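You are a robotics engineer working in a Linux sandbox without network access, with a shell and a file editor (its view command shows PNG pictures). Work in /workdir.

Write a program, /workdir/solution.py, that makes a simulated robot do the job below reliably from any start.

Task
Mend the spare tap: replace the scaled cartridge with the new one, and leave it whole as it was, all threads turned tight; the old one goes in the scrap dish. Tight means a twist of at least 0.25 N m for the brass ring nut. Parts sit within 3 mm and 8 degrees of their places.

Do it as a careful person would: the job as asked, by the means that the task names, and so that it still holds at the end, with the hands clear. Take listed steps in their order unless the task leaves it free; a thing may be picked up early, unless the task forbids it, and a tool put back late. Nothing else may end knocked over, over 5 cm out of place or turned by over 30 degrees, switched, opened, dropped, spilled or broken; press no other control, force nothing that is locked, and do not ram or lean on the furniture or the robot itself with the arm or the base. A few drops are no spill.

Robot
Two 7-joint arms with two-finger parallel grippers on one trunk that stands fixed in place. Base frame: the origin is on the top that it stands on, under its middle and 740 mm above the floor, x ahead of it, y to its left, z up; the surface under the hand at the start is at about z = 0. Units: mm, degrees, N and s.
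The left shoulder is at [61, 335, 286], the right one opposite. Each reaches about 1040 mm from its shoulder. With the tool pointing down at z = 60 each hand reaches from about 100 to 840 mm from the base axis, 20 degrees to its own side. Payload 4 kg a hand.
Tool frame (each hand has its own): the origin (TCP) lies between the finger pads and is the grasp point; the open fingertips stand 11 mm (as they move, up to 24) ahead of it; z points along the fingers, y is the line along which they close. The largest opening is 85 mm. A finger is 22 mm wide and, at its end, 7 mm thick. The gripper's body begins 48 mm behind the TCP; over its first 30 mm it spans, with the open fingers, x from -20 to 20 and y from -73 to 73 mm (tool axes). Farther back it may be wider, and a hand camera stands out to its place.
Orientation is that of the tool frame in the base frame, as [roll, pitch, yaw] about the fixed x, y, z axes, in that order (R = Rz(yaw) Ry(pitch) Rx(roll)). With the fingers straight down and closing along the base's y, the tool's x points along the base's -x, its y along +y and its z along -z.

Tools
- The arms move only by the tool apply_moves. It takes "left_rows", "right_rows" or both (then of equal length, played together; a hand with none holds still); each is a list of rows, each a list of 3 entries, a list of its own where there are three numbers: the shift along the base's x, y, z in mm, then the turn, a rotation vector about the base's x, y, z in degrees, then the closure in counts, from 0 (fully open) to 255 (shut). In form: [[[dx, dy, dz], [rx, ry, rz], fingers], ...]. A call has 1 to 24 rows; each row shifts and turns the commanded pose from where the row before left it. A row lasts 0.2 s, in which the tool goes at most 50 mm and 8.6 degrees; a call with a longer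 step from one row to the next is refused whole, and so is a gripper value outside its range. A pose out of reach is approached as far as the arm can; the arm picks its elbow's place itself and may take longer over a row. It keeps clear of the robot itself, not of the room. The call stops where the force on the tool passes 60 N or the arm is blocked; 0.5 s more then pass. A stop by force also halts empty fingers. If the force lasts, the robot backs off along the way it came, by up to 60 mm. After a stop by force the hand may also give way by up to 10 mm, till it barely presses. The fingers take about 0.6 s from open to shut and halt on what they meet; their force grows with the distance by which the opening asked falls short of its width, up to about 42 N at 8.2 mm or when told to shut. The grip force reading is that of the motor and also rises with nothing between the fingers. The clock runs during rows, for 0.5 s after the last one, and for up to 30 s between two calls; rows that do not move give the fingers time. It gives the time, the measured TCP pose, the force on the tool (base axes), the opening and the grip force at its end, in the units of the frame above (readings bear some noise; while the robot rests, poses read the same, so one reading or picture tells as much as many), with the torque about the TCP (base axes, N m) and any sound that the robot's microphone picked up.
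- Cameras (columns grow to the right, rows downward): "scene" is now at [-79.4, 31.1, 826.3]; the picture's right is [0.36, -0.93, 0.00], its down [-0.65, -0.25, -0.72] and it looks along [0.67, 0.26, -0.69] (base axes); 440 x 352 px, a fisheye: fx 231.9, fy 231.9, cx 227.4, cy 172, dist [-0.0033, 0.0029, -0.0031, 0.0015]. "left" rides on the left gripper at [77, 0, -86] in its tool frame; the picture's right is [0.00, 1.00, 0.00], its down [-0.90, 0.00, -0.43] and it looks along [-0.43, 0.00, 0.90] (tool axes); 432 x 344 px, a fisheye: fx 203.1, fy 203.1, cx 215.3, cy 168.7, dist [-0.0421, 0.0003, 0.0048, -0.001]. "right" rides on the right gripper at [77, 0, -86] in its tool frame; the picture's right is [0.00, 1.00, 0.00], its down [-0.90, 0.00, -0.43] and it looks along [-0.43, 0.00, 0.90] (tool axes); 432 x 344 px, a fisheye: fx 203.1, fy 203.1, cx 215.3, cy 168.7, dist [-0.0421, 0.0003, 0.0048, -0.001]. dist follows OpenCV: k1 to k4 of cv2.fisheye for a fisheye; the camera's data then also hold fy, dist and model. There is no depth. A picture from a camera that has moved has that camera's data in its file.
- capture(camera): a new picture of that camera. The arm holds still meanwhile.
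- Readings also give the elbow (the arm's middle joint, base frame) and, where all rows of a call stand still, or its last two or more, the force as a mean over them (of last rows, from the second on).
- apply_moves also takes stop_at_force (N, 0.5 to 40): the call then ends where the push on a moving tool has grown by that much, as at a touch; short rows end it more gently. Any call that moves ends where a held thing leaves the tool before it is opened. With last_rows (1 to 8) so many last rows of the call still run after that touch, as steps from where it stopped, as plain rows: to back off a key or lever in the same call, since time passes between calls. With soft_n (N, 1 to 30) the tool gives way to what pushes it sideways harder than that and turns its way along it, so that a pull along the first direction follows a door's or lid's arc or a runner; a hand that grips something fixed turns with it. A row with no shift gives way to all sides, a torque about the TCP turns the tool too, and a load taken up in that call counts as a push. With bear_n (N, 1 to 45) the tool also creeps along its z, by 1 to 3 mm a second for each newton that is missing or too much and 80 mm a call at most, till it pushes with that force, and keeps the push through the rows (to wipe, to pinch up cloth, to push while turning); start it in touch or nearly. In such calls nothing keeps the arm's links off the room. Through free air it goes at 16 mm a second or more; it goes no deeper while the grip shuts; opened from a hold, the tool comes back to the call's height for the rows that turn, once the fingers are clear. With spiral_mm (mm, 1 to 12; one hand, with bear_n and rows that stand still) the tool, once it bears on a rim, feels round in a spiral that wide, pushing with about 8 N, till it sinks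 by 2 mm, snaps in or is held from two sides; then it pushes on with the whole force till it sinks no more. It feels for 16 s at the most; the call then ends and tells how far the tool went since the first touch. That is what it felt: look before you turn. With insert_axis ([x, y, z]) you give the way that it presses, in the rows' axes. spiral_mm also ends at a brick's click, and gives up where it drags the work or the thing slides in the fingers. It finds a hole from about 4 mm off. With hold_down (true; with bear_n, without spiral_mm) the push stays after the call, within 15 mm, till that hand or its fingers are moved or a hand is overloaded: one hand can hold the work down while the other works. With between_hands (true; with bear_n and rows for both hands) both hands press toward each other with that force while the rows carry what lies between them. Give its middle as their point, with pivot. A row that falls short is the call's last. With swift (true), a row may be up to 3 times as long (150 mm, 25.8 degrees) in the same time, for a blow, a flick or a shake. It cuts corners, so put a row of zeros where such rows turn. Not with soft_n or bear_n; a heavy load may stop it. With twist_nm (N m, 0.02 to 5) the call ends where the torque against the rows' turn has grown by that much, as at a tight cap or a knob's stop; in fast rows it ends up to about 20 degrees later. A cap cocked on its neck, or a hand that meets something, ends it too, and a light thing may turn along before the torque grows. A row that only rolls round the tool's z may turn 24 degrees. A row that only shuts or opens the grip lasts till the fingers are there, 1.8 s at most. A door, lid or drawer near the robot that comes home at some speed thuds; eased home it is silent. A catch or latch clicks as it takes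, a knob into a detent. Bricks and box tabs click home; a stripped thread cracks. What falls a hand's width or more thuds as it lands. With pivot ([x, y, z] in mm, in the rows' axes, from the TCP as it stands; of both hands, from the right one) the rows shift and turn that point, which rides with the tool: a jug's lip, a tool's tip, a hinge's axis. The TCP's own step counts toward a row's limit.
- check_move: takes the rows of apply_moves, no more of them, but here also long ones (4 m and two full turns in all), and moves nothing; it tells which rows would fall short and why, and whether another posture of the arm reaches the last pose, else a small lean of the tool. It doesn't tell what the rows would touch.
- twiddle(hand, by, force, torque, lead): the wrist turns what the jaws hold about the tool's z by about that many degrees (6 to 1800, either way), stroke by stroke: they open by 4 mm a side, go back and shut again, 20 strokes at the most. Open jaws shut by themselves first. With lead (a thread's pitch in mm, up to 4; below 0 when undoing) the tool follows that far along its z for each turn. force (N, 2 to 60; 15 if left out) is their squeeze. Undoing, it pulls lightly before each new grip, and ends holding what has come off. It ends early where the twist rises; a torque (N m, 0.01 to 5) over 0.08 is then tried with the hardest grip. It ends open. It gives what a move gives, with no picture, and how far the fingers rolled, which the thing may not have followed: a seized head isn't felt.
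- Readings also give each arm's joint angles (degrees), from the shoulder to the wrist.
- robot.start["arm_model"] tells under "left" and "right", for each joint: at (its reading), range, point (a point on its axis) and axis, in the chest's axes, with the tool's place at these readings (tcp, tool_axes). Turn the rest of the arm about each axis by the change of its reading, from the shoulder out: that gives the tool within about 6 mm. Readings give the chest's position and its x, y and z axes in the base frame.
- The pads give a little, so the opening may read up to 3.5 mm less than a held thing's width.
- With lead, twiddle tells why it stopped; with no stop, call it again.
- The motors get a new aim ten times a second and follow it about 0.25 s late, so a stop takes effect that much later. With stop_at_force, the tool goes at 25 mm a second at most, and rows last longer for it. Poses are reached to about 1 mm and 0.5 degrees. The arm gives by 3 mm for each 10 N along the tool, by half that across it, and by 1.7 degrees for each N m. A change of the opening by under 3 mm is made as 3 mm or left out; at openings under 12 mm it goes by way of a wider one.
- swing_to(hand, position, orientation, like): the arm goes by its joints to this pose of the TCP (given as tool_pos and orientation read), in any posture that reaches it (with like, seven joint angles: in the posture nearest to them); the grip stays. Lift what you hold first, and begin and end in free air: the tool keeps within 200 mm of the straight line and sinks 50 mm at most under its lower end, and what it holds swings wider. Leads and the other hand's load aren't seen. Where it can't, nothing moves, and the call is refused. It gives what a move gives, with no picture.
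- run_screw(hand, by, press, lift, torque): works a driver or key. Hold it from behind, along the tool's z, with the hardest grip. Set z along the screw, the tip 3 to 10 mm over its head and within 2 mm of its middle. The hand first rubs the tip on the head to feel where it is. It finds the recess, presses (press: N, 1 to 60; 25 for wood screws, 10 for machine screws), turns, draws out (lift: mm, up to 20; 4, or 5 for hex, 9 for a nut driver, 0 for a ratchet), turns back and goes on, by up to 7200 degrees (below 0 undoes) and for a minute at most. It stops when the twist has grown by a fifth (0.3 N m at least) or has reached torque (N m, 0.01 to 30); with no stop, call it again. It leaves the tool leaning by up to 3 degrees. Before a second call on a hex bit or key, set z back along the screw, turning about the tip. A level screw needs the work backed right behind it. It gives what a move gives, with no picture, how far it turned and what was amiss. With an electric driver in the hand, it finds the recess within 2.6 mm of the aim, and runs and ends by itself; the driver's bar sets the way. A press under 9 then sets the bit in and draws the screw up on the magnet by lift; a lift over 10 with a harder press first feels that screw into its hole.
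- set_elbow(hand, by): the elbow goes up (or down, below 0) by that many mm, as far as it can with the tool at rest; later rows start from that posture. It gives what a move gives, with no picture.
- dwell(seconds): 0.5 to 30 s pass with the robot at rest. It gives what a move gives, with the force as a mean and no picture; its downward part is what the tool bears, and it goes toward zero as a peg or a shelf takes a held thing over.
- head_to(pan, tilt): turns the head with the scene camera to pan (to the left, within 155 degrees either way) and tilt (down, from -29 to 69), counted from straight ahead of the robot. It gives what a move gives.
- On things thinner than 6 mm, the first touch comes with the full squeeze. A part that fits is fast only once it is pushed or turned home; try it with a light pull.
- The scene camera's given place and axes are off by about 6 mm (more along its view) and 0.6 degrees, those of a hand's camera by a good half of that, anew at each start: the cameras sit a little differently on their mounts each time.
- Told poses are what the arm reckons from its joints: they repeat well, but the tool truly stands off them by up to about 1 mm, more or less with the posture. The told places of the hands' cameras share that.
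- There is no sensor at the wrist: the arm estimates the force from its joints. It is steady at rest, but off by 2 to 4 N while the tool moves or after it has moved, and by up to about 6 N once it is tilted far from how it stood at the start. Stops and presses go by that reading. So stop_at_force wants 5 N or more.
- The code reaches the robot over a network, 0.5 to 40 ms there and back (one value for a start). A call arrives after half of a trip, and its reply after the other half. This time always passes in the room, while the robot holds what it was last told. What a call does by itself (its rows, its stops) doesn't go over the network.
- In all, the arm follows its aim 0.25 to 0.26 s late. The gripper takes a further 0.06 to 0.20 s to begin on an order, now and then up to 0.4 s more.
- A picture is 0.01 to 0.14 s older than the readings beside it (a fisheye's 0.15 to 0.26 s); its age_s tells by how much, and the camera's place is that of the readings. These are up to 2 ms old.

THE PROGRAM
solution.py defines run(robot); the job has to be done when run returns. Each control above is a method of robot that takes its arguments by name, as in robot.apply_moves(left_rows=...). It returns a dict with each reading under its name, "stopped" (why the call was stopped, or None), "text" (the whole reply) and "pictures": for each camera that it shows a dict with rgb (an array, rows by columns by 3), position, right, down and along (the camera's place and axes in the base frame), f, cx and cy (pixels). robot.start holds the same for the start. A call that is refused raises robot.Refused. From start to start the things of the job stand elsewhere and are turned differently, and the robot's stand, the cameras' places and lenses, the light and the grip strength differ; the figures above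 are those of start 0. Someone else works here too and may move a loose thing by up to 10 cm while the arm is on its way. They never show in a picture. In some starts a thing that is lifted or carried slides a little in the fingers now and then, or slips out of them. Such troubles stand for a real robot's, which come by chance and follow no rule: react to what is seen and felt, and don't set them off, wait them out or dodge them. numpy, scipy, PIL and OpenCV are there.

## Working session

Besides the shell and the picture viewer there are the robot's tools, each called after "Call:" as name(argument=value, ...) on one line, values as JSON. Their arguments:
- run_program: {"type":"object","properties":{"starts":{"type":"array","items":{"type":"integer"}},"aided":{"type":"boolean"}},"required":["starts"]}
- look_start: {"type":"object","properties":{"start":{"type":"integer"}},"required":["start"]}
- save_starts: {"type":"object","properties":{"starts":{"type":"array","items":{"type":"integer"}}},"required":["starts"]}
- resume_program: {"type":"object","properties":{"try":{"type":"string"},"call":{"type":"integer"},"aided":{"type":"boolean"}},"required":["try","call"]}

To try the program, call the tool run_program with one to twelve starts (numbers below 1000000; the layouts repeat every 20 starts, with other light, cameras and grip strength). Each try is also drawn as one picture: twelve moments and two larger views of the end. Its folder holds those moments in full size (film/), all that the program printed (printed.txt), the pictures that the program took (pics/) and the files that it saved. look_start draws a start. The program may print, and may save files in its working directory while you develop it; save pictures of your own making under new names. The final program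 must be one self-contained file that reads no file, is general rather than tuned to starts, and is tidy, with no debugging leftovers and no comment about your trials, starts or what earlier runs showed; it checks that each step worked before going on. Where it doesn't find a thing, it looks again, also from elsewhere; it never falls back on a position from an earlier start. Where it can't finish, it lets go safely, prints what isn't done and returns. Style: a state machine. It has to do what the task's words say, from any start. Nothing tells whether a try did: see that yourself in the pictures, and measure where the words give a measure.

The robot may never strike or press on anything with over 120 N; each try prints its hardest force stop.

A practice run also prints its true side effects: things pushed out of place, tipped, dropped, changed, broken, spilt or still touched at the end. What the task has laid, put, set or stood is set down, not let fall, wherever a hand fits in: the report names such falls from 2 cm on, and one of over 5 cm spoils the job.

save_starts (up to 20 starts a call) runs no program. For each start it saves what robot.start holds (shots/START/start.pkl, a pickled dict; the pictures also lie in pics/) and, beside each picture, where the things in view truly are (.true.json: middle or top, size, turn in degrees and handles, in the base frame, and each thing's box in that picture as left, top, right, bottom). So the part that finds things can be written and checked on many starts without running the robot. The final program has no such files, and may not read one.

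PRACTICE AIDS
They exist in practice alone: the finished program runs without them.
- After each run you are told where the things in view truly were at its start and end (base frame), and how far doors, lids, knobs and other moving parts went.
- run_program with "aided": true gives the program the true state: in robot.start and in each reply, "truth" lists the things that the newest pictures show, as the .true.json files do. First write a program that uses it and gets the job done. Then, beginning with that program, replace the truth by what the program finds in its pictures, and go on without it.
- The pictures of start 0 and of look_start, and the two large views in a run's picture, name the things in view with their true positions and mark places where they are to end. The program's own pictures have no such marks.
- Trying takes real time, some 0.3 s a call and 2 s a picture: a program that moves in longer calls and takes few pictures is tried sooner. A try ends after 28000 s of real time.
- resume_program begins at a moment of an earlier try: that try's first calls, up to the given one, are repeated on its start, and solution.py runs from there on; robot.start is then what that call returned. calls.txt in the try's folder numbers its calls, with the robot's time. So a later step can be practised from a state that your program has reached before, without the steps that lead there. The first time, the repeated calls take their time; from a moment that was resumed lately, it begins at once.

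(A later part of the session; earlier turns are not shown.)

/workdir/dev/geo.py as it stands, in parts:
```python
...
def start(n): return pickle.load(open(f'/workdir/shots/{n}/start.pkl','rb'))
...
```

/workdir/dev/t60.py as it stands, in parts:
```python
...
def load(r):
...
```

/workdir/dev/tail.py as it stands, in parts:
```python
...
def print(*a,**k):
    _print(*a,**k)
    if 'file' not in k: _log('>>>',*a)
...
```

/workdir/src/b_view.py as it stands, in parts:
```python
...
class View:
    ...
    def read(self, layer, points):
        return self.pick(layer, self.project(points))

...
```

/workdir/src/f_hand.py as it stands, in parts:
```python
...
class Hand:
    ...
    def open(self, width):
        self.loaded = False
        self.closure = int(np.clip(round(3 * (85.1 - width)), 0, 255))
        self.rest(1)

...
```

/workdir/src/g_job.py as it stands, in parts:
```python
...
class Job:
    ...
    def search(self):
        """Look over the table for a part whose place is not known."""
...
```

View /workdir/runs/042_start403/film.png

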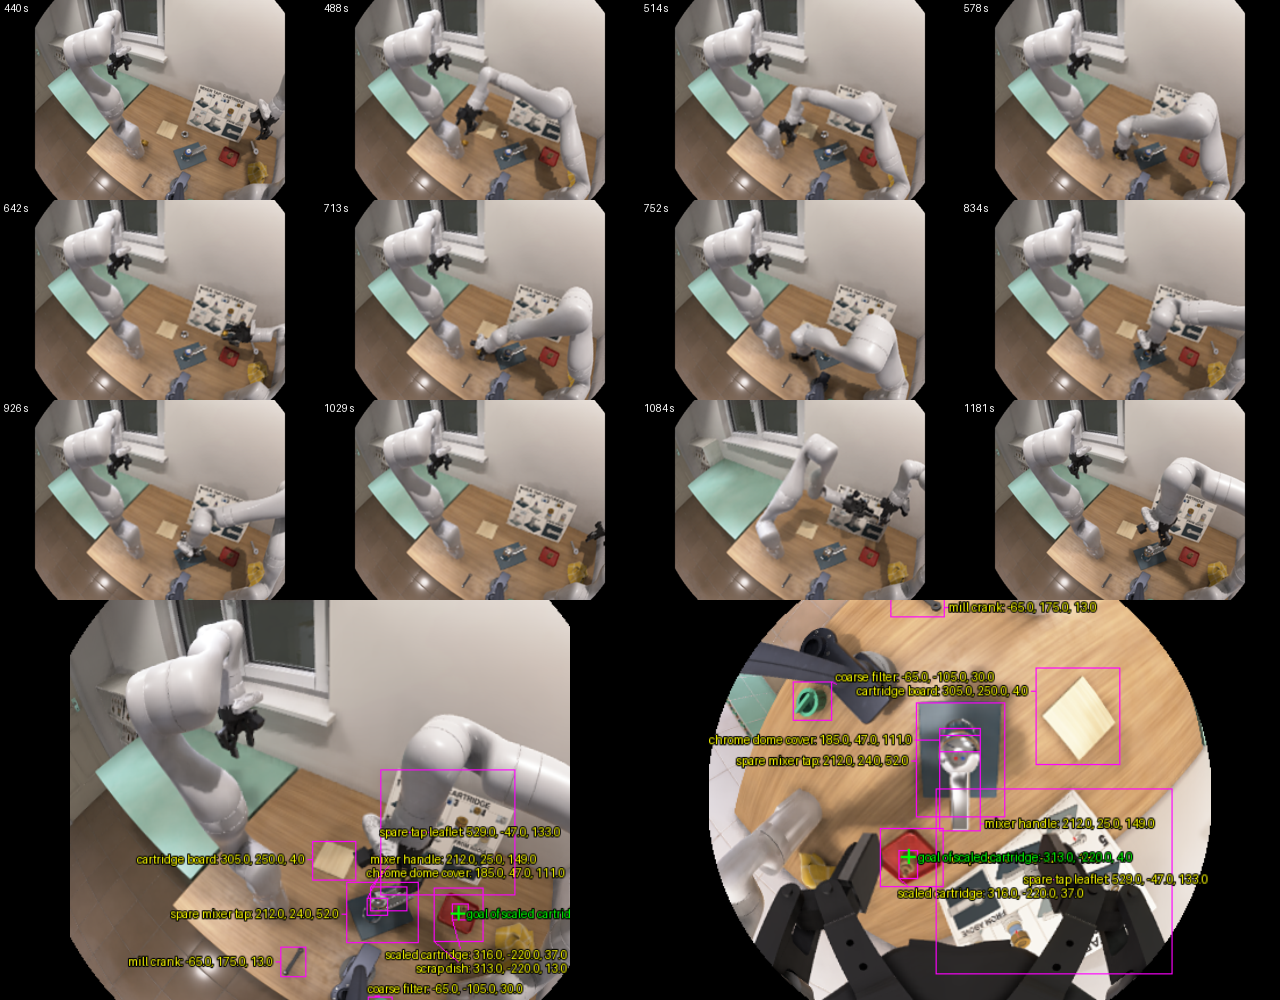

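```bash
cd /workdir && python3 - <<'E'
import re,glob,numpy as np
R=[]
for d in sorted(glob.glob('runs/02[6-9]_*')+glob.glob('runs/0[34][0-9]_*')):
    try: L=open(d+'/log.txt').read().split('\n')
    except: continue
    ep={}
    for l in L:
        m=re.search(r'^(\d+) (\d+) (\S+:\S*) d.*? p (\[.*?\]) F.*? j (\[.*?\])',l)
        if not m: continue
        j=np.radians(eval(m[5])); y=-335+420*np.sin(j[1])*np.sin(j[0]); z=286+420*np.cos(j[1])
        k=(m[3],int(m[1])//25)
        if y<-480 and y<ep.get(k,(0,))[0]: ep[k]=(y,z,d[5:],m[1],m[3],np.round(eval(m[4])).astype(int).tolist(),m[5],'lean' if 'leant' in l else '')
    R+=ep.values()
R.sort()
print(len(R))
for r in R[:28]: print('%.0f z%.0f'%r[:2],*r[2:])
E
grep -l "leant" runs/0[234]*/log.txt; python3 -c "
import pickle
s=pickle.load(open('/workdir/shots/0/start.pkl','rb'))
print([ (j['range']) for j in s['arm_model']['right']['joints']] if 'joints' in s['arm_model']['right'] else s['arm_model']['right'])"
```

```text
55
-600 z608 035_start410 443 park:dome [536, -451, 214] [-79, 40, -77, 87] lean
-597 z483 028_start310 285 fetch:dome [543, -427, 41] [-45, 62, -63, -49] lean
-597 z483 028_start310 286 recover:dome [544, -426, 42] [-45, 62, -63, -49] lean
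-596 z545 028_start302 267 fetch:dome [430, -439, 33] [-52, 52, -55, -64] lean
-595 z562 030_start315 624 stand_up:ring [457, -371, 26] [-55, 49, -39, -37] lean
-595 z562 030_start315 625 recover:ring [458, -371, 26] [-55, 49, -39, -37] lean
-595 z562 030_start315 662 stand_up:ring [460, -371, 27] [-55, 49, -39, -80] lean
-595 z562 030_start315 663 recover:ring [460, -371, 27] [-55, 49, -39, -80] lean
-592 z470 042_start403 151 park:ring [332, -106, 84] [-43, 64, -53, 174] lean
-592 z550 028_start302 268 recover:dome [430, -439, 33] [-52, 51, -55, -64] lean
-591 z562 030_start315 700 stand_up:ring [459, -361, 26] [-54, 49, -39, -82] lean
-591 z562 030_start315 701 give_up:ring [458, -361, 26] [-54, 49, -39, -82] 
-588 z496 028_start310 269 fetch:dome [545, -424, 45] [-44, 60, -60, -68] lean
-588 z496 028_start310 270 recover:dome [545, -424, 45] [-44, 60, -60, -68] 
-585 z556 028_start302 281 fetch:dome [429, -440, 33] [-51, 50, -53, -61] lean
-585 z556 028_start302 282 recover:dome [429, -440, 33] [-51, 50, -53, -61] 
-584 z539 027_start107 396 fetch:dome [465, -430, 33] [-48, 53, -53, -51] 
-573 z509 042_start403 153 recover:ring [331, -106, 107] [-42, 58, -53, 166] 
-562 z550 028_start308 273 fetch:dome [490, -442, 33] [-44, 51, -47, 1] 
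-561 z545 032_start343 455 fetch:handle [354, -257, 215] [-43, 52, -105, 48] 
-552 z502 035_start410 385 park:dome [536, -453, 34] [-37, 59, -10, 18] 
-551 z490 035_start410 450 park:dome [535, -453, 26] [-36, 61, -9, 18] 
-547 z598 027_start109 437 fetch:dome [485, -370, 215] [-49, 42, -74, 6] 
-542 z539 028_start309 188 fetch:ring [539, -464, 24] [-38, 53, -37, 58] 
-540 z603 027_start109 408 fetch:dome [488, -369, 215] [-48, 41, -72, -2] 
-534 z621 028_start308 275 fetch:dome [489, -441, 215] [-52, 37, -62, 15] 
-530 z653 035_start410 564 park:dome [535, -452, 214] [-73, 29, -62, 53] 
-530 z545 028_start304 310 fetch:dome [535, -428, 33] [-36, 52, -40, -19] 
runs/022_start3/log.txt
runs/022_start8/log.txt
runs/028_start302/log.txt
runs/028_start310/log.txt
runs/030_start315/log.txt
runs/035_start410/log.txt
runs/042_start403/log.txt
{'at': [33.87, 8.33, -2.36, 70.65, 0.36, 101.01, 143.88], 'range': [[-175.0, 175.0], [-126.0, 126.0], [-175.0, 175.0], [2.0, 145.0], [-175.0, 175.0], [-117.0, 117.0], [-175.0, 175.0]], 'point': [[60.0, -330.0, -128.3], [63.0, -334.5, 0.0], [91.9, -322.8, 208.2], [113.4, -300.6, 416.4], [274.9, -174.9, 456.3], [358.7, -113.4, 476.6], [358.7, -113.3, 309.1]], 'axis': [[0.0, 0.0, 1.0], [-0.5573, 0.8303, 0.0], [-0.1203, -0.0807, -0.9894], [-0.5906, 0.8069, 0.006], [-0.7927, -0.5788, -0.1913], [-0.5896, 0.8077, -0.0002], [-0.0005, 0.0, 1.0]], 'slides': [False, False, False, False, False, False, False], 'tcp': [358.8, -113.3, 167.1], 'tool_axes': [[-1.0, -0.0002, -0.0005], [-0.0002, 1.0, 0.0001], [0.0005, 0.0, -1.0]]}
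```

```bash
cd /workdir; wc -l src/*.py; cat src/e_room.py
```

```text
   55 src/a_head.py
  177 src/b_view.py
  120 src/c_tap.py
  308 src/d_parts.py
  184 src/e_room.py
  170 src/f_hand.py
  625 src/g_job.py
 1639 total

# ---------------------------------------------------------------- room for the hand

SHOULDER = np.array([61.0, -335.0, 286.0])
MIRROR = np.array([1.0, -1.0, 1.0])
WRIST_BACK, WRIST_NEAR, WRIST_FAR = 310.0, 270.0, 700.0
WRIST_OUT = -410.0    # the y beyond which a leaning hand would bring its elbow to the wall
ROLL_RANGE = 140.0
TRAVEL, WALL, COLUMN_RADIUS = 215.0, 900.0, 58.0
LEAFLET_WIDTH, LEAFLET_TOP, BOARD_TOP = 420.0, 265.0, 8.0


def outward(place):
    return np.degrees(np.arctan2(place[..., 1] - SHOULDER[1], place[..., 0] - SHOULDER[0]))


def unwound(phi, place):
    """The same direction, counted as the wrist can roll to it at this place."""
    return outward(place) + wrap(phi - outward(place))


def in_reach(places, phi, tilt=0.0):
    wrist = places - WRIST_BACK * tool_axes(phi, tilt)[:, 2]
    span = np.linalg.norm(wrist - SHOULDER, axis=-1)
    off_wall = wrist[..., 1] > np.minimum(places[..., 1] - 25, WRIST_OUT)
    return (span > WRIST_NEAR) & (span < WRIST_FAR) & (np.abs(wrap(phi - outward(wrist))) < ROLL_RANGE) & off_wall


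def hand_points(opening):
    """Points on the outside of the gripper, its camera and the wrist, in tool axes."""
    half, tip = opening / 2, fingertip(opening - 25)
    rings = [(11, half, tip), (11, half + 9, tip), (11, half + 16, -10), (20, half + 31, -35), (20, 73, -60)]
    points = [(sx * x, sy * y, z) for x, y, z in rings for sx in (-1, 1) for sy in (-1, 1)]
    points += [(x, y, -50) for x in (-20, 20) for y in (-36, 0, 36)]
    points += [(x, y, -78) for x in (55, 80, 108) for y in (-25, 0, 25)]
    points += [(*(55 * heading(angle)[:2]), z) for z in range(-80, -380, -30) for angle in range(0, 360, 45)]
    return np.array(points, float)


def bare_in(view):
    """Which cells of TABLE this view shows, and which of them look like the wood around them."""
    points = TABLE.points(0)
    seen = view.shows(points)
    wood = (view.read(view.wood, points) > 0.5) & seen
    ruddy = view.read(view.ruddy, points)
    usual = ruddy
    for _ in range(2):
        weight = (wood & (ruddy > usual - 0.04)).astype(np.float32)
        usual = blur(ruddy * weight, 20) / (blur(weight, 20) + 1e-4)
    bare = wood & (ruddy > usual - 0.075)
    return seen, morph(bare | ~seen, cv2.MORPH_ERODE, 12) & seen


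def distance_from(cells):
    """How far each cell is from these; below zero inside them."""
    outside, inside = (cv2.distanceTransform(side.astype(np.uint8), cv2.DIST_L2, 5) for side in (~cells, cells))
    return np.clip(outside - inside, -100, 100) * TABLE.cell


def leaflet_height(views, bare, tap):
    """How high the leaflet stands on each cell of TABLE.  It is a printed tent that faces the robot."""
    plate = TABLE.box(tap.plate_middle(), tap.yaw, np.array(PLATE_SIZE) + 30)
    printed = morph(morph((table_layer(views, "teal", 0) > 0.5) & ~plate, cv2.MORPH_OPEN, 20), cv2.MORPH_DILATE, 200)
    score, middle, yaw = find_rectangle(printed & ~bare & ~plate, bare | plate, (80.0, LEAFLET_WIDTH), 10.0)
    if score < 0.25:
        return np.zeros(bare.shape)
    depth, side = np.moveaxis((TABLE.xy - middle[:2]) @ turn("z", wrap(2 * yaw) / 2)[:2, :2], 2, 0)
    covered = (depth > -50) & (np.abs(side) < LEAFLET_WIDTH / 2 + 80) & morph(~bare, cv2.MORPH_DILATE, 16)
    return covered * np.minimum(30 + 2.8 * (depth + 50), LEAFLET_TOP)


class Table:
    """Where the table is bare, where a part would rest on a board, and how high the scenery stands.

    All beyond the table's edges is taken for a wall.
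    """

    def __init__(self, views, tap):
        seen, bare = np.sum([bare_in(view) for view in views], axis=0)
        self.bare = morph(cv2.medianBlur((bare >= np.maximum(0.5 * seen, 1)).astype(np.uint8), 3), cv2.MORPH_OPEN, 20)
        self.floor = BOARD_TOP * (morph(morph(~self.bare, cv2.MORPH_OPEN, 64), cv2.MORPH_DILATE, 24) & ~self.bare)
        self.floor[TABLE.box(tap.plate_middle(), tap.yaw, PLATE_SIZE)] = PLATE_TOP
        self.height = leaflet_height(views, self.bare, tap)
        inside = np.pad(np.outer(self.bare.sum(axis=1) > 20, self.bare.sum(axis=0) > 12)[1:-1, 1:-1], 1)
        self.height[morph(~inside, cv2.MORPH_DILATE, 48)] = WALL
        for column in (SHOULDER, SHOULDER * MIRROR, np.zeros(2)):
            self.height[TABLE.disc(column, COLUMN_RADIUS)] = WALL


class Room:
    """How high things stand on the table, and how far the hand keeps from them."""

    LEVELS = np.array([0.0, 12.0, 22.0, 45.0, 75.0, 110.0, 150.0, 200.0, 270.0])
    CLUTTER = 20.0    # the height taken for whatever is not known to be bare

    def __init__(self, table, tap, dish, poses):
        self.height = np.maximum(table.height, self.CLUTTER * ~table.bare)
        for pose in poses:
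            part = pose.part
            size = (part.width, part.height if pose.lying else part.width)
            self.add(TABLE.box(pose.points(UP * part.height / 2), pose.yaw, size), max(part.height, part.width) + 8)
            if part is HANDLE:
                lever = pose.ground + LEVER_LENGTH / 2 * heading(pose.yaw)
                self.add(TABLE.box(lever, pose.yaw, (LEVER_LENGTH, 24)), 36)
        self.tap, self.screens = tap, self.height.copy()
        self.add(TABLE.box(tap.plate_middle(), tap.yaw, PLATE_SIZE), PLATE_TOP)
        self.add(TABLE.box(tap.place + 70 * heading(tap.yaw), tap.yaw, (140, 38)), 98)
        self.add(TABLE.disc(tap.place, 30), 148)
        whole, bottom = (TABLE.box(dish.place, dish.yaw, np.array(DISH_SIZE) - less) for less in (-4, 20))
        self.add(whole, DISH_FLOOR)
        self.add(whole & ~bottom, DISH_RIM)
        self.gaps = np.dstack([distance_from(self.height > level) for level in self.LEVELS])

    def add(self, cells, height):
        self.height[cells] = np.maximum(self.height[cells], height)

    def hidden_from(self, eye, clear=None):
        """The cells of TABLE on which something stands between this eye and a loose part.

        Round a place known to be clear, only the tap counts.
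        """
        points = TABLE.points(Patch.LEVEL)
        hidden = np.zeros(points.shape[:2], bool)
        for z in np.arange(36.0, min(eye[2] - 20, 270), 10.0):
            sight = points + (eye - points) * (z - Patch.LEVEL) / (eye[2] - Patch.LEVEL)
            hidden |= self.screens[TABLE.index(sight)] >= z
        if clear is not None:
            hidden &= ~TABLE.disc(clear, 30)
        return hidden | self.tap.hides(eye, points)

    def gap(self, points):
        """The least level distance of these points from what stands as high as they do."""
        level = np.maximum(np.searchsorted(self.LEVELS, points[..., 2]) - 1, 0)
        return self.gaps[(*TABLE.index(points), level)].min(axis=-1)

    def hand_gap(self, places, phi, tilt, opening, over=0.0):
        """That distance for the hand at these places, from things over a height; -100 where the arm does not reach."""
        points = places[..., None, :] + hand_points(opening) @ tool_axes(phi, tilt).T
        gap = self.gap(np.maximum(points, [-np.inf, -np.inf, over]))
        above = places * [1, 1, 0] + TRAVEL * UP
        return np.where(in_reach(places, phi, tilt) & in_reach(above, phi, tilt), np.minimum(gap, 35.0), -100.0)

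    def grip_worth(self, pose, grip):
        """How good a grip is: by the room for the hand, above all from solid things, and by how plain it is."""
        place = pose.grip(grip.phi, grip.tilt)
        stages = [(grip.phi, grip.opening(pose))]
        if grip.second:
            stages += [(grip.phi + share * grip.second, pose.part.width + 16) for share in (0.5, 1)]
        solid, every = (min(float(self.hand_gap(place, phi, grip.tilt, opening, over)) for phi, opening in stages)
                        for over in (self.CLUTTER + 3, 0))
        worth = min(solid, 12) + 0.1 * solid + 0.4 * np.clip(every, 0, 10)
        worth -= 0.02 * abs(wrap(grip.phi - outward(place))) + 0.2 * abs(grip.tilt) + 0.2 * (Grip.slack - grip.slack)
        if grip.second is not None:
            return worth + (20 if solid > 2 else -20)
        return worth - 5 * pose.endwise(grip.phi) - 0.4 * pose.askew(grip.phi)

    def free_spots(self, pose, facing, tilts, near):
        """Places on the table to set a held part down, each with a phi, the best first.

        The part's yaw is phi + facing.  The hand needs room there at each of the
        tilts, and room to take the part up again from above.
        """
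        part = pose.part
        spots = TABLE.points(0)[::3, ::3].reshape(-1, 3)
        around = self.gap(spots[:, None]) - part.width / 2
        spots, around = spots[around > 12], around[around > 12]
        way = near + np.linspace(0, 1, 12)[:, None] * (spots[:, None] - near)
        detour = np.minimum(self.gap(way * [1, 1, 0] + 160 * UP) - 45, 25)
        worth = np.minimum(around, 55) + detour - 0.04 * np.linalg.norm((spots - near)[:, :2], axis=1)
        worth -= 0.3 * np.maximum(330 - np.linalg.norm((spots - SHOULDER * MIRROR)[:, :2], axis=1), 0)
        worth -= 0.25 * np.maximum(SHOULDER[1] - spots[:, 1], 0)
        grips, choices = spots + pose.hold * UP, []
        for phi in np.arange(0.0, 360.0, 15.0):
            across = phi + 90 * pose.endwise(pose.yaw - facing)
            again = [phi + facing + 180] if part is HANDLE else [across] if pose.lying else [phi, phi + 90]
            room = np.min([self.hand_gap(grips, phi, tilt, part.width + 16) for tilt in tilts]
                          + [self.hand_gap(grips, side, 0, part.width + 30) for side in again], axis=0)
            if part is HANDLE:
                lever = np.array([50.0, 75.0, 100.0])[:, None] * heading(phi + facing)
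                room = np.minimum(room, self.gap(spots[:, None] + lever) - 12)
            total = worth + 2 * room - 0.03 * np.abs(wrap(again[0] - outward(spots)))
            enough = 8 if any(tilts) else 3
            choices += [(total[i], spots[i], phi) for i in np.argsort(-total)[:40:8] if room[i] > enough]
        return [(spot, phi) for _, spot, phi in sorted(choices, key=lambda choice: -choice[0])[:30]]
```

```bash
cd /workdir; cat src/a_head.py src/f_hand.py
```

```text
"""Replace the cartridge of a mixer tap and put the tap together again.

The right hand does the work and looks with its own camera.  Lengths are in mm,
angles in degrees, and places in the base frame unless it says otherwise.
"""
import re
from collections import Counter
from contextlib import suppress
from dataclasses import dataclass, replace
from functools import cached_property

import cv2
import numpy as np
from scipy.optimize import least_squares
from scipy.spatial.transform import Rotation

UP = np.array([0.0, 0.0, 1.0])


class Trouble(Exception):
    """A step did not work out."""


def wrap(angle):
    return (angle + 180.0) % 360.0 - 180.0


def heading(angle):
    return np.array([np.cos(np.radians(angle)), np.sin(np.radians(angle)), 0.0])


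def bearing(vector):
    return float(np.degrees(np.arctan2(vector[1], vector[0])))


def turn(axis, angle):
    return Rotation.from_euler(axis, angle, degrees=True).as_matrix()


def tool_axes(phi, tilt=0.0):
    """The tool pointing down with its camera toward phi, and its wrist leaning that way by tilt."""
    return turn("z", phi + 180) @ turn("y", -tilt) @ np.diag([-1.0, 1.0, -1.0])


def at(place, z):
    return np.array([place[0], place[1], z], float)


def apart(a, b):
    return float(np.hypot(a[0] - b[0], a[1] - b[1]))


def ramp(value, zero, one):
    return np.clip((value - zero) / (one - zero), 0.0, 1.0)


# ---------------------------------------------------------------- the hands

STILL = (np.zeros(3), np.zeros(3))
ELBOW_OUT, ELBOW_LIMIT = -400.0, -530.0    # the y at which the elbow is raised, and which it is not to pass
HOME, HOME_JOINTS = np.array([350.0, -135.0, 440.0]), [34, 6, 0, 76, 0, 98, 146]


def hand_state(reply, side):
    axes = Rotation.from_euler("xyz", reply[side + "_orientation"], degrees=True).as_matrix()
    return np.array(reply[side + "_tool_pos"], float), axes, reply[side + "_grip_width"]


def leg(start, end, count):
    """Even (shift, turn) steps from one (place, phi, tilt) to another."""
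    frames = [tool_axes(*angles) for angles in np.linspace(start[1:], end[1:], count + 1)]
    return [((end[0] - start[0]) / count, Rotation.from_matrix(after @ before.T).as_rotvec(degrees=True))
            for before, after in zip(frames, frames[1:])]


class Hand:
    """One arm: it moves, grips, feels and looks."""

    def __init__(self, robot, side):
        self.robot, self.side = robot, side
        self.mount = np.zeros(6)
        self.closure = 0
        self.loaded = False
        self.tilt = 0.0
        place, wrist = np.array(robot.start[side + "_tool_pos"]), robot.start[side + "_joint angles"][6]
        self.phi = outward(place) + wrist if side == "right" else -outward(place * MIRROR) - wrist
        self.take_in(robot.start)

    def take_in(self, reply):
        self.place, self.axes, self.opening = hand_state(reply, self.side)
        if self.axes[2, 2] < -0.3:
            self.phi += wrap(bearing(self.axes[:, 1]) + 90 - self.phi)
        self.twist, self.elbow = reply[self.side + "_ft_torque"][2], reply[self.side + "_elbow"]

    def rows(self, steps):
        return {self.side + "_rows": [[shift.tolist(), spin.tolist(), self.closure] for shift, spin in steps]}

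    def play(self, steps, **guard):
        """Run (shift, turn) steps.  Tells whether a guard stopped them."""
        while steps:
            count = 24 if guard else self.mind_elbow(steps[:24])
            batch, steps = steps[:count], steps[count:]
            reply = self.robot.apply_moves(**self.rows(batch), **guard)
            self.phi += sum(spin[2] for _, spin in batch) / 2
            self.take_in(reply)
            stopped = reply["stopped"] or ""
            if self.loaded and (self.opening < 4 or "left the tool" in stopped):
                self.loaded = False
                raise Trouble("the part slipped out of the fingers")
            if "left the tool" in stopped:
                done = re.search(r"row (\d+)", stopped)
                steps = batch[max(int(done[1]), 1) if done else 1:] + steps
            elif stopped and not guard:
                raise Trouble(f"the arm was stopped: {stopped}")
            elif stopped:
                return True
        return False

    def mind_elbow(self, steps):
        """Keep the elbow off the wall on the right.  Tells how many of these steps may be run at a time."""
        if self.elbow[1] < ELBOW_OUT and any(shift.any() or spin.any() for shift, spin in steps):
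            with suppress(self.robot.Refused):
                self.take_in(self.robot.set_elbow(hand=self.side, by=300))
        drift = np.cumsum([np.abs(shift) @ [0.3, 0.7, 0.3] + np.abs(spin) @ [9.0, 9.0, 1.0] for shift, spin in steps])
        return int((drift <= max(self.elbow[1] - ELBOW_LIMIT, drift[0])).sum())

    def reaches(self, *poses):
        """Whether the arm can pass these (place, phi, tilt) one after the other."""
        poses = [(self.place, self.phi, self.tilt), *poses]
        steps = [step for start, end in zip(poses, poses[1:]) for step in leg(start, end, 3)]
        return "fall short" not in self.robot.check_move(**self.rows(steps))["text"]

    def rest(self, rows=2, **guard):
        return self.play([STILL] * rows, **guard)

    def slide(self, shift, step=10.0, settle=2, **guard):
        count = int(np.ceil(np.linalg.norm(shift) / step))
        return self.play([(shift / count, np.zeros(3))] * count + [STILL] * settle, **guard)

    def nudge(self, rise, step=4.0, **guard):
        return self.slide(rise * UP, step, 0, **guard)

    def roll(self, angle, step=8.0, **guard):
        """Turn about the tool's own axis; positive is anticlockwise as seen from the wrist."""
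        count = max(1, int(np.ceil(abs(angle) / step)))
        axis = UP if self.tilt == 0 else -self.axes[:, 2]
        return self.play([(np.zeros(3), axis * angle / count)] * count, **guard)

    def feel_twists(self):
        """The twist readings along a slow, short clockwise roll."""
        twists = []
        for _ in range(7):
            self.roll(-6, 2.0)
            twists.append(self.twist)
        return twists

    def go(self, place, phi=None, tilt=None, step=40.0, settle=2):
        """Go straight to a pose, from free air."""
        phi = self.phi if phi is None else phi
        self.tilt = self.tilt if tilt is None else tilt
        for _ in range(2):
            leaning = np.degrees(np.arctan2(-self.axes[:, 2] @ heading(self.phi), -self.axes[2, 2]))
            start = (self.place, self.phi, leaning)
            askew = Rotation.from_matrix(tool_axes(*start[1:]) @ self.axes.T).as_rotvec(degrees=True)
            swing = np.hypot(phi - self.phi, self.tilt - leaning) + np.linalg.norm(askew)
            count = int(np.ceil(max(np.linalg.norm(place - self.place) / step, swing / 7.5, 1)))
            spread = min(int(np.linalg.norm(askew)) + 1, count)
            steps = leg(start, (place, phi, self.tilt), count)
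            steps[:spread] = [(shift, spin + askew / spread) for shift, spin in steps[:spread]]
            self.play(steps + [STILL] * settle)
            self.phi = phi + wrap(self.phi - phi) if self.tilt > -70 else phi
            if np.linalg.norm(place - self.place) < 8:
                return
        raise Trouble("the arm cannot reach its aim")

    def go_home(self):
        """Swing high over the table into the posture from which all of it is best reached."""
        place, phi = (HOME, 180.0) if self.side == "right" else (HOME * MIRROR, -180.0)
        self.rise(350)
        with suppress(self.robot.Refused):
            reply = self.robot.swing_to(
                hand=self.side, position=place.tolist(), orientation=[180, 0, 180], like=HOME_JOINTS)
            self.phi, self.tilt = phi, 0.0
            self.take_in(reply)

    def rise(self, z=TRAVEL):
        if self.place[2] < z - 3:
            self.go(at(self.place, z), step=25.0, settle=0)

    def travel(self, place, phi, tilt=0.0):
        """Go to a pose over the top of everything on the table, upright where the arm's reach allows."""
        self.rise()
        above, phi = at(place, max(place[2], TRAVEL)), unwound(phi, place)
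        for leaning, upright in ((self.tilt, (self.place, self.phi, 0.0)), (tilt, (above, phi, 0.0))):
            if leaning and in_reach(*upright) and self.reaches(upright):
                self.go(*upright, settle=0)
        self.go(above, phi, tilt)
        if place[2] < TRAVEL:
            self.go(place, step=25.0)

    def lower(self, z, step=2.0, force=6.0):
        """Go down to z, or until something holds the hand up there.  Tells whether it did."""
        last = np.inf
        while self.place[2] > z + 0.5:
            if not self.nudge(z - self.place[2], step, stop_at_force=force):
                return False
            if self.place[2] > last - 1.5:
                return True
            last = self.place[2]
        return last < np.inf

    def open(self, width):
        self.loaded = False
        self.closure = int(np.clip(round(3 * (85.1 - width)), 0, 255))
        self.rest(1)

    def grip(self, width, more=2.2):
        """Shut the fingers.  Tells whether they met something of this width, or up to so much more."""
        self.closure = 255
        self.rest(1)
        return -3.0 < self.opening - width < more

    def look(self):
        picture = self.robot.capture(camera=self.side)["pictures"][self.side]
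        return View(picture, (self.place, self.axes, self.opening), self.mount)
```

```bash
cd /workdir; sed -n 1,330p src/g_job.py
```

```text
# ---------------------------------------------------------------- the job

FITTED, PERCHED, HELD, SCRAPPED, LOST = "in the tap", "loose on the tap", "in the hand", "in the dish", "not found"
TAKE_DOWN, REBUILD = [HANDLE, DOME, NUT, OLD], [NEW, NUT, DOME, HANDLE]
LEFT_REST = np.array([280.0, 540.0, 400.0])
HANDOVER, LEFTWARD = np.array([390.0, -140.0, 350.0]), heading(90)
LOOKOUTS = [((250, 0, 350), 170), ((330, 190, 330), 170), ((330, -230, 350), 120), ((330, 0, 330), 10)]
SURE, LIKELY = 0.55, 0.33    # scores of a sighting
HOPELESS = -40.0    # the worth of a grip that would take the hand into something
TILT_BACK, TILT_ON, TILT_MOST = -55.0, 35.0, 40.0    # the last is where the camera comes near the table
NECK_CLEARED = 128.5    # the TCP's height at which shut fingertips pass over the tap's neck
TIGHT = 0.35    # N m: what the job asks for, and a margin for the readings' noise
MOST_TROUBLES, MOST_STEPS = 10, 200


class Job:
    """The state machine.  Each state is a method that returns the next one."""

    def __init__(self, robot):
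        self.robot = robot
        self.hand, self.helper = Hand(robot, "right"), Hand(robot, "left")
        self.where = {HANDLE: FITTED, DOME: FITTED, NUT: FITTED, OLD: FITTED, NEW: LOST}    # or a Pose on the table
        self.part = None
        self.held, self.facing, self.held_tilt = None, 180.0, 0.0
        self.table, self.tap, self.dish = None, None, None
        self.views, self.surveyed = [], {}
        self.mistaken = []    # poses that a nearer look did not bear out
        self.tried = []    # grips since something was last lifted
        self.helper_roll = None    # while the left hand is out
        self.troubles = Counter()
        self.misses = 0    # troubles since something was last lifted

    def run(self):
        state = self.clear_view
        for _ in range(MOST_STEPS):
            try:
                state = state()
            except (Trouble, self.robot.Refused) as trouble:
                print(f"{state.__name__} ({self.part.name if self.part else 'table'}): {trouble}")
                self.troubles[self.stage()] += 1
                self.misses += 1
                if self.troubles[self.stage()] > MOST_TROUBLES:
                    break
                state = self.recover
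            if state is None:
                return
        self.give_up()

    def stage(self):
        return self.part, self.where[OLD] is SCRAPPED

    def due(self):
        """The part to be moved next, or None when all are where they belong."""
        if self.where[OLD] is not SCRAPPED:
            return next((part for part in TAKE_DOWN if self.where[part] is FITTED), OLD)
        return next((part for part in REBUILD if self.where[part] is not FITTED), None)

    # ------------------------------------------------------------ states

    def clear_view(self):
        """Note what the start shows, and take the left arm out of the way."""
        start = self.robot.start
        self.views = [View(start["pictures"]["scene"])]
        self.views += [View(start["pictures"][side], hand_state(start, side)) for side in ("left", "right")]
        self.helper.go_home()
        self.helper.go(LEFT_REST, -90.0)
        self.hand.go_home()
        return self.survey

    def survey(self):
        """Look over the table, and find the tap and the dish."""
        for lookout in LOOKOUTS:
            self.look_out(lookout)
            self.surveyed[lookout] = self.hand.look()
        views = list(self.surveyed.values())
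        self.tap, self.dish = find_tap(views), find_dish(views)
        if not (self.tap and self.dish):
            raise Trouble("the tap and the dish are not both to be seen")
        return self.calibrate

    def calibrate(self):
        """Look at the tap from several sides, to learn how the camera sits on the hand."""
        views, middle = [], self.tap.plate_middle()
        for z, side in ((330, 90), (330, -30), (TRAVEL, -80), (TRAVEL, 10), (TRAVEL, 100)):
            self.hand.travel(at(middle, z), outward(middle) + side)
            views.append(self.hand.look())
            rough = find_tap(views) or self.tap
            rough = max((rough, rough.reversed()), key=lambda tap: dot_contrast(views, tap))
            middle = rough.place
        tap, mount = fit_tap(views, rough, np.zeros(6))
        if tap is None or any(fit is not None and apart(fit.place, tap.place) > 1.5
                              for fit, _ in (fit_tap([view], tap) for view in views)):
            raise Trouble("the views of the tap do not agree")
        self.tap, self.hand.mount = tap, mount
        for view in self.surveyed.values():
            view.remount(mount)
        self.table = Table([*self.views, *self.surveyed.values(), *views[:2]], tap)
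        return self.choose

    def choose(self):
        """Pick the next step from where the parts are."""
        for self.part, where in self.where.items():
            if where is LOST or where is PERCHED:
                return self.search if where is LOST else self.pick_off
        self.part = self.due()
        if self.part is None:
            return self.finish
        return self.take_off if self.where[self.part] is FITTED else self.fetch

    def search(self):
        """Look over the table for a part whose place is not known."""
        hand, part = self.hand, self.part
        handled = self.held is not None and self.held.part is part
        hunch = handled * (SURE if apart(hand.place, self.tap.place) < 40 else LIKELY + 0.02)
        seen = [self.doubted(Pose(part, self.tap.place, score=hunch))]
        hand.open(85)
        for lookout in sorted(LOOKOUTS, key=lambda lookout: apart(lookout[0], hand.place)):
            self.look_out(lookout)
            view = hand.look()
            seen += self.sightings(view, part is NEW or changed(view, self.surveyed[lookout]))
            best = max(seen, key=lambda pose: pose.score)
            if best.score > SURE:
                break
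        if best.score < LIKELY:
            raise Trouble("it is not to be seen")
        self.where[part] = PERCHED if best is seen[0] else best
        return self.fetch if handled and best is not seen[0] else self.choose

    def take_off(self):
        """Lift the uppermost part off the tap."""
        hand, part = self.hand, self.part
        hand.open(part.width + 24)
        self.over_tap(part.seat + part.height + 32, self.tap.yaw + 180)
        if hand.lower(part.seat + part.hold, 5.0, 7.0):
            raise Trouble("the fingers cannot get round it")
        self.check_tap()
        hand.go(at(self.tap.place, part.seat + part.hold))
        if not hand.grip(part.width):
            raise Trouble("the fingers did not close on it")
        self.where[part] = PERCHED
        if part is NUT:
            self.unscrew(0.0)
        return self.draw_off()

    def pick_off(self):
        """Take a part that is loose on the tap, however it sits there."""
        hand, part = self.hand, self.part
        hand.open(85)
        self.over_tap(TRAVEL - 10, self.tap.yaw + 180)
        phi, low = hand.phi, max(part.seat + part.hold, NECK_CLEARED)
        quarter = 90.0 if phi < outward(self.tap.place) else -90.0
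        least = 9.0 if part in (OLD, NEW) else part.width    # more than the fingers would meet without it
        for z, side in ((low, 0), (low, quarter), (low + 12, 0), (low + 24, quarter)):
            hand.go(at(self.tap.place, TRAVEL - 10), phi + side)
            if not hand.lower(z, 5.0, 7.0) and hand.grip(least, 70 - least):
                break
            hand.open(85)
        else:
            self.lose(Pose(part, self.tap.place), "it is not on the tap")
        if part is NUT and not self.follows_pull():
            self.unscrew(THREAD_LENGTH)
        return self.draw_off()

    def draw_off(self):
        if self.hand.nudge(16, 3.0, stop_at_force=22):
            raise Trouble("it does not come off")
        self.lift(Pose(self.part, at(self.tap.place, self.part.seat), self.tap.yaw))
        return self.scrap if self.part is OLD else self.park

    def park(self):
        """Set the held part down on a free place of the table."""
        self.put_down()
        self.hand.rise()
        return self.choose

    def scrap(self):
        """Set the old cartridge down in the dish."""
        hand = self.hand
        for z in (TRAVEL, TRAVEL, 125, 125):
            spot, phi, tilt = self.dish_spot()
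            if z == TRAVEL:
                hand.travel(at(spot, z), phi, tilt)
            else:
                hand.go(at(spot, z), unwound(phi, spot), tilt)
            was, self.dish = self.dish, find_dish([hand.look()]) or self.seek(lambda view: find_dish([view]), "dish")
            if z < TRAVEL and apart(was.place, self.dish.place) < 10:
                break
        else:
            raise Trouble("the dish does not stay in its place")
        self.set_down(spot + self.held.hold * UP)
        hand.rise()
        if not holds_something(hand.look(), self.dish):
            raise Trouble("it is not in the dish")
        self.where[OLD] = SCRAPPED
        return self.choose

    def fetch(self):
        """Take a loose part up from the table."""
        hand = self.hand
        for _ in range(6):
            pose = self.where[self.part]
            grip = self.plan_grip(pose)
            hand.open(grip.opening(pose))
            hand.travel(at(pose.ground, TRAVEL), grip.phi, grip.tilt)
            if self.close_in(pose, grip):
                return self.take_up(self.where[self.part], grip)
            hand.rise()
        self.lose(pose, "the fingers cannot get round it")

    def take_up(self, pose, grip):
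        hand, part, thickness = self.hand, self.part, pose.thickness(self.hand.phi)
        if grip.second is None:    # feel for room under the fingertips, which come forward as they shut
            ahead = max(fingertip(thickness) - fingertip(hand.opening), 1.0)
            hand.lower(hand.place[2] - ahead)
            hand.nudge(ahead)
        askew = pose.askew(hand.phi)
        gripped = hand.grip(thickness, 35 if part is OLD else 2.2 + 0.7 * askew)
        if gripped and grip.second:
            hand.open(part.width + 16)
            hand.roll(grip.second, 15.0)
            gripped = hand.grip(part.width)
        if not gripped:
            self.lose(pose, "the fingers did not close on it")
        self.lift(pose)
        if part is OLD:
            return self.scrap
        if grip.second is None:
            return self.stand_up if pose.lying and askew < 10 and not pose.endwise(hand.phi) else self.park
        if pose.roll:
            return self.hand_over if part is HANDLE else self.stand_up
        return self.offer if part is self.due() else self.park

    def stand_up(self):
        """Turn a round part a quarter toward upright: take it leaning one way, to set it down leaning the other."""
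        hand, part = self.hand, self.part
        away = self.held.lying and self.held.axes[:, 2] @ heading(self.held.yaw - self.facing) < 0
        pose, tilt = self.put_down(0.0, TILT_BACK if away else TILT_ON)
        hand.go(pose.grip(hand.phi, tilt), tilt=tilt)
        if not hand.grip(part.width):
            raise Trouble("the fingers did not close on it")
        self.lift(Pose(part, pose.ground, hand.phi + 90, pose.roll - 90), tilt + (90 if away else -90))
        return self.park

    def hand_over(self):
        """Let the left hand take the handle by its lever and roll it upright."""
        hand, helper, pose = self.hand, self.helper, self.held
        hand.travel(HANDOVER, -90.0, -np.degrees(np.arcsin(pose.axes[2, 0])))
        middle = hand.place + hand.axes[:, 2] * (pose.grip(0, 0) - pose.middle)[2]
        lever = middle + turn("z", 90) @ turn("x", pose.roll) @ LEVER_GRIP
        helper.open(55)
        self.helper_roll = 0.0
        helper.go(lever + 70 * LEFTWARD, -90.0, -90.0)
        self.roll_helper(pose.roll)
        helper.slide(-70 * LEFTWARD)
        if not helper.grip(LEVER_WIDTH):
            raise Trouble("the left hand misses the lever")
        hand.open(78)
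        hand.go(hand.place + 60 * UP, tilt=0.0)
        self.roll_helper(0.0)
        return self.take_back

    def take_back(self):
        """Take the upright handle from the left hand."""
        hand, helper = self.hand, self.helper
        helper.rest(1)
        if helper.opening < 4:
            raise Trouble("it slipped out of the left hand")
        grip = helper.place - turn("z", 90) @ LEVER_GRIP + (HANDLE.hold - HANDLE.length / 2) * UP
        hand.open(78)
        hand.go(grip + 60 * UP, -90.0, 0.0)
        if hand.lower(grip[2], 5.0, 7.0) or not hand.grip(HANDLE.width):
            raise Trouble("the fingers cannot take it back")
        self.lift(Pose(HANDLE, np.zeros(3), 90.0))
        self.dismiss_helper()
        return self.park

    def offer(self):
        """Lower the held part onto the tap until it rests there."""
        hand, part = self.hand, self.part
        over = (104 if part is NEW else 146) + part.hold + 12
        self.over_tap(over, self.tap.yaw - self.facing if part is HANDLE else self.tap.yaw + 180)
        hand.go(at(self.tap.place, hand.place[2] - 6))
        hand.lower(part.seat + part.hold - 4)
        if hand.place[2] - part.hold > part.entered:
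            hand.rest(4, bear_n=8, spiral_mm=6)
        if hand.place[2] - part.hold > part.entered:
            if part in (NUT, DOME):    # upside down, unless the next look says otherwise
                self.held = replace(self.held, roll=180)
            raise Trouble("it does not go on")
        hand.open(part.width + 14)
        self.where[part] = PERCHED
        return self.screw if part is NUT else self.straighten if part is HANDLE else self.press

    def straighten(self):
        """Bring the lever over the spout, by shutting the fingers on it there."""
        hand = self.hand
        hand.open(85)
        hand.go(at(hand.place, LEVER_TOP + 28))
        self.check_tap()
        lever = self.tap.place + 70 * heading(self.tap.yaw)
        hand.go(at(lever, hand.place[2]), unwound(self.tap.yaw + 180, lever))
        if hand.lower(LEVER_TOP + 3, 5.0, 7.0) or not hand.grip(LEVER_WIDTH):
            raise Trouble("the lever is not over the spout")
        hand.open(LEVER_WIDTH + 16)
        hand.go(at(lever, LEVER_TOP + 32), settle=0)
        hand.go(at(self.tap.place, hand.place[2]), settle=0)
        return self.press

    def screw(self):
        """Run the nut down its thread and tighten it."""
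        hand = self.hand
        risen = THREAD_LENGTH
        for _ in range(14):
            self.regrip_nut(risen, 90)
            before = hand.phi
            hand.nudge(-1.5)
            stopped = hand.roll(outward(self.tap.place) - 90 - hand.phi, twist_nm=0.4)
            risen = max(risen - THREAD_PITCH * (before - hand.phi) / 360, 0.0)
            if stopped or risen == 0:
                twist = self.tighten(risen)
                if twist > TIGHT:
                    print(f"The ring nut took a twist of {twist:.2f} N m.")
                    return self.press
        raise Trouble("it does not get tight")

    def press(self):
        """Feel with the fingertips that the part is home, and push it there if it snaps on."""
        hand, part = self.hand, self.part
        home = part.crown + fingertip(part.span)
```

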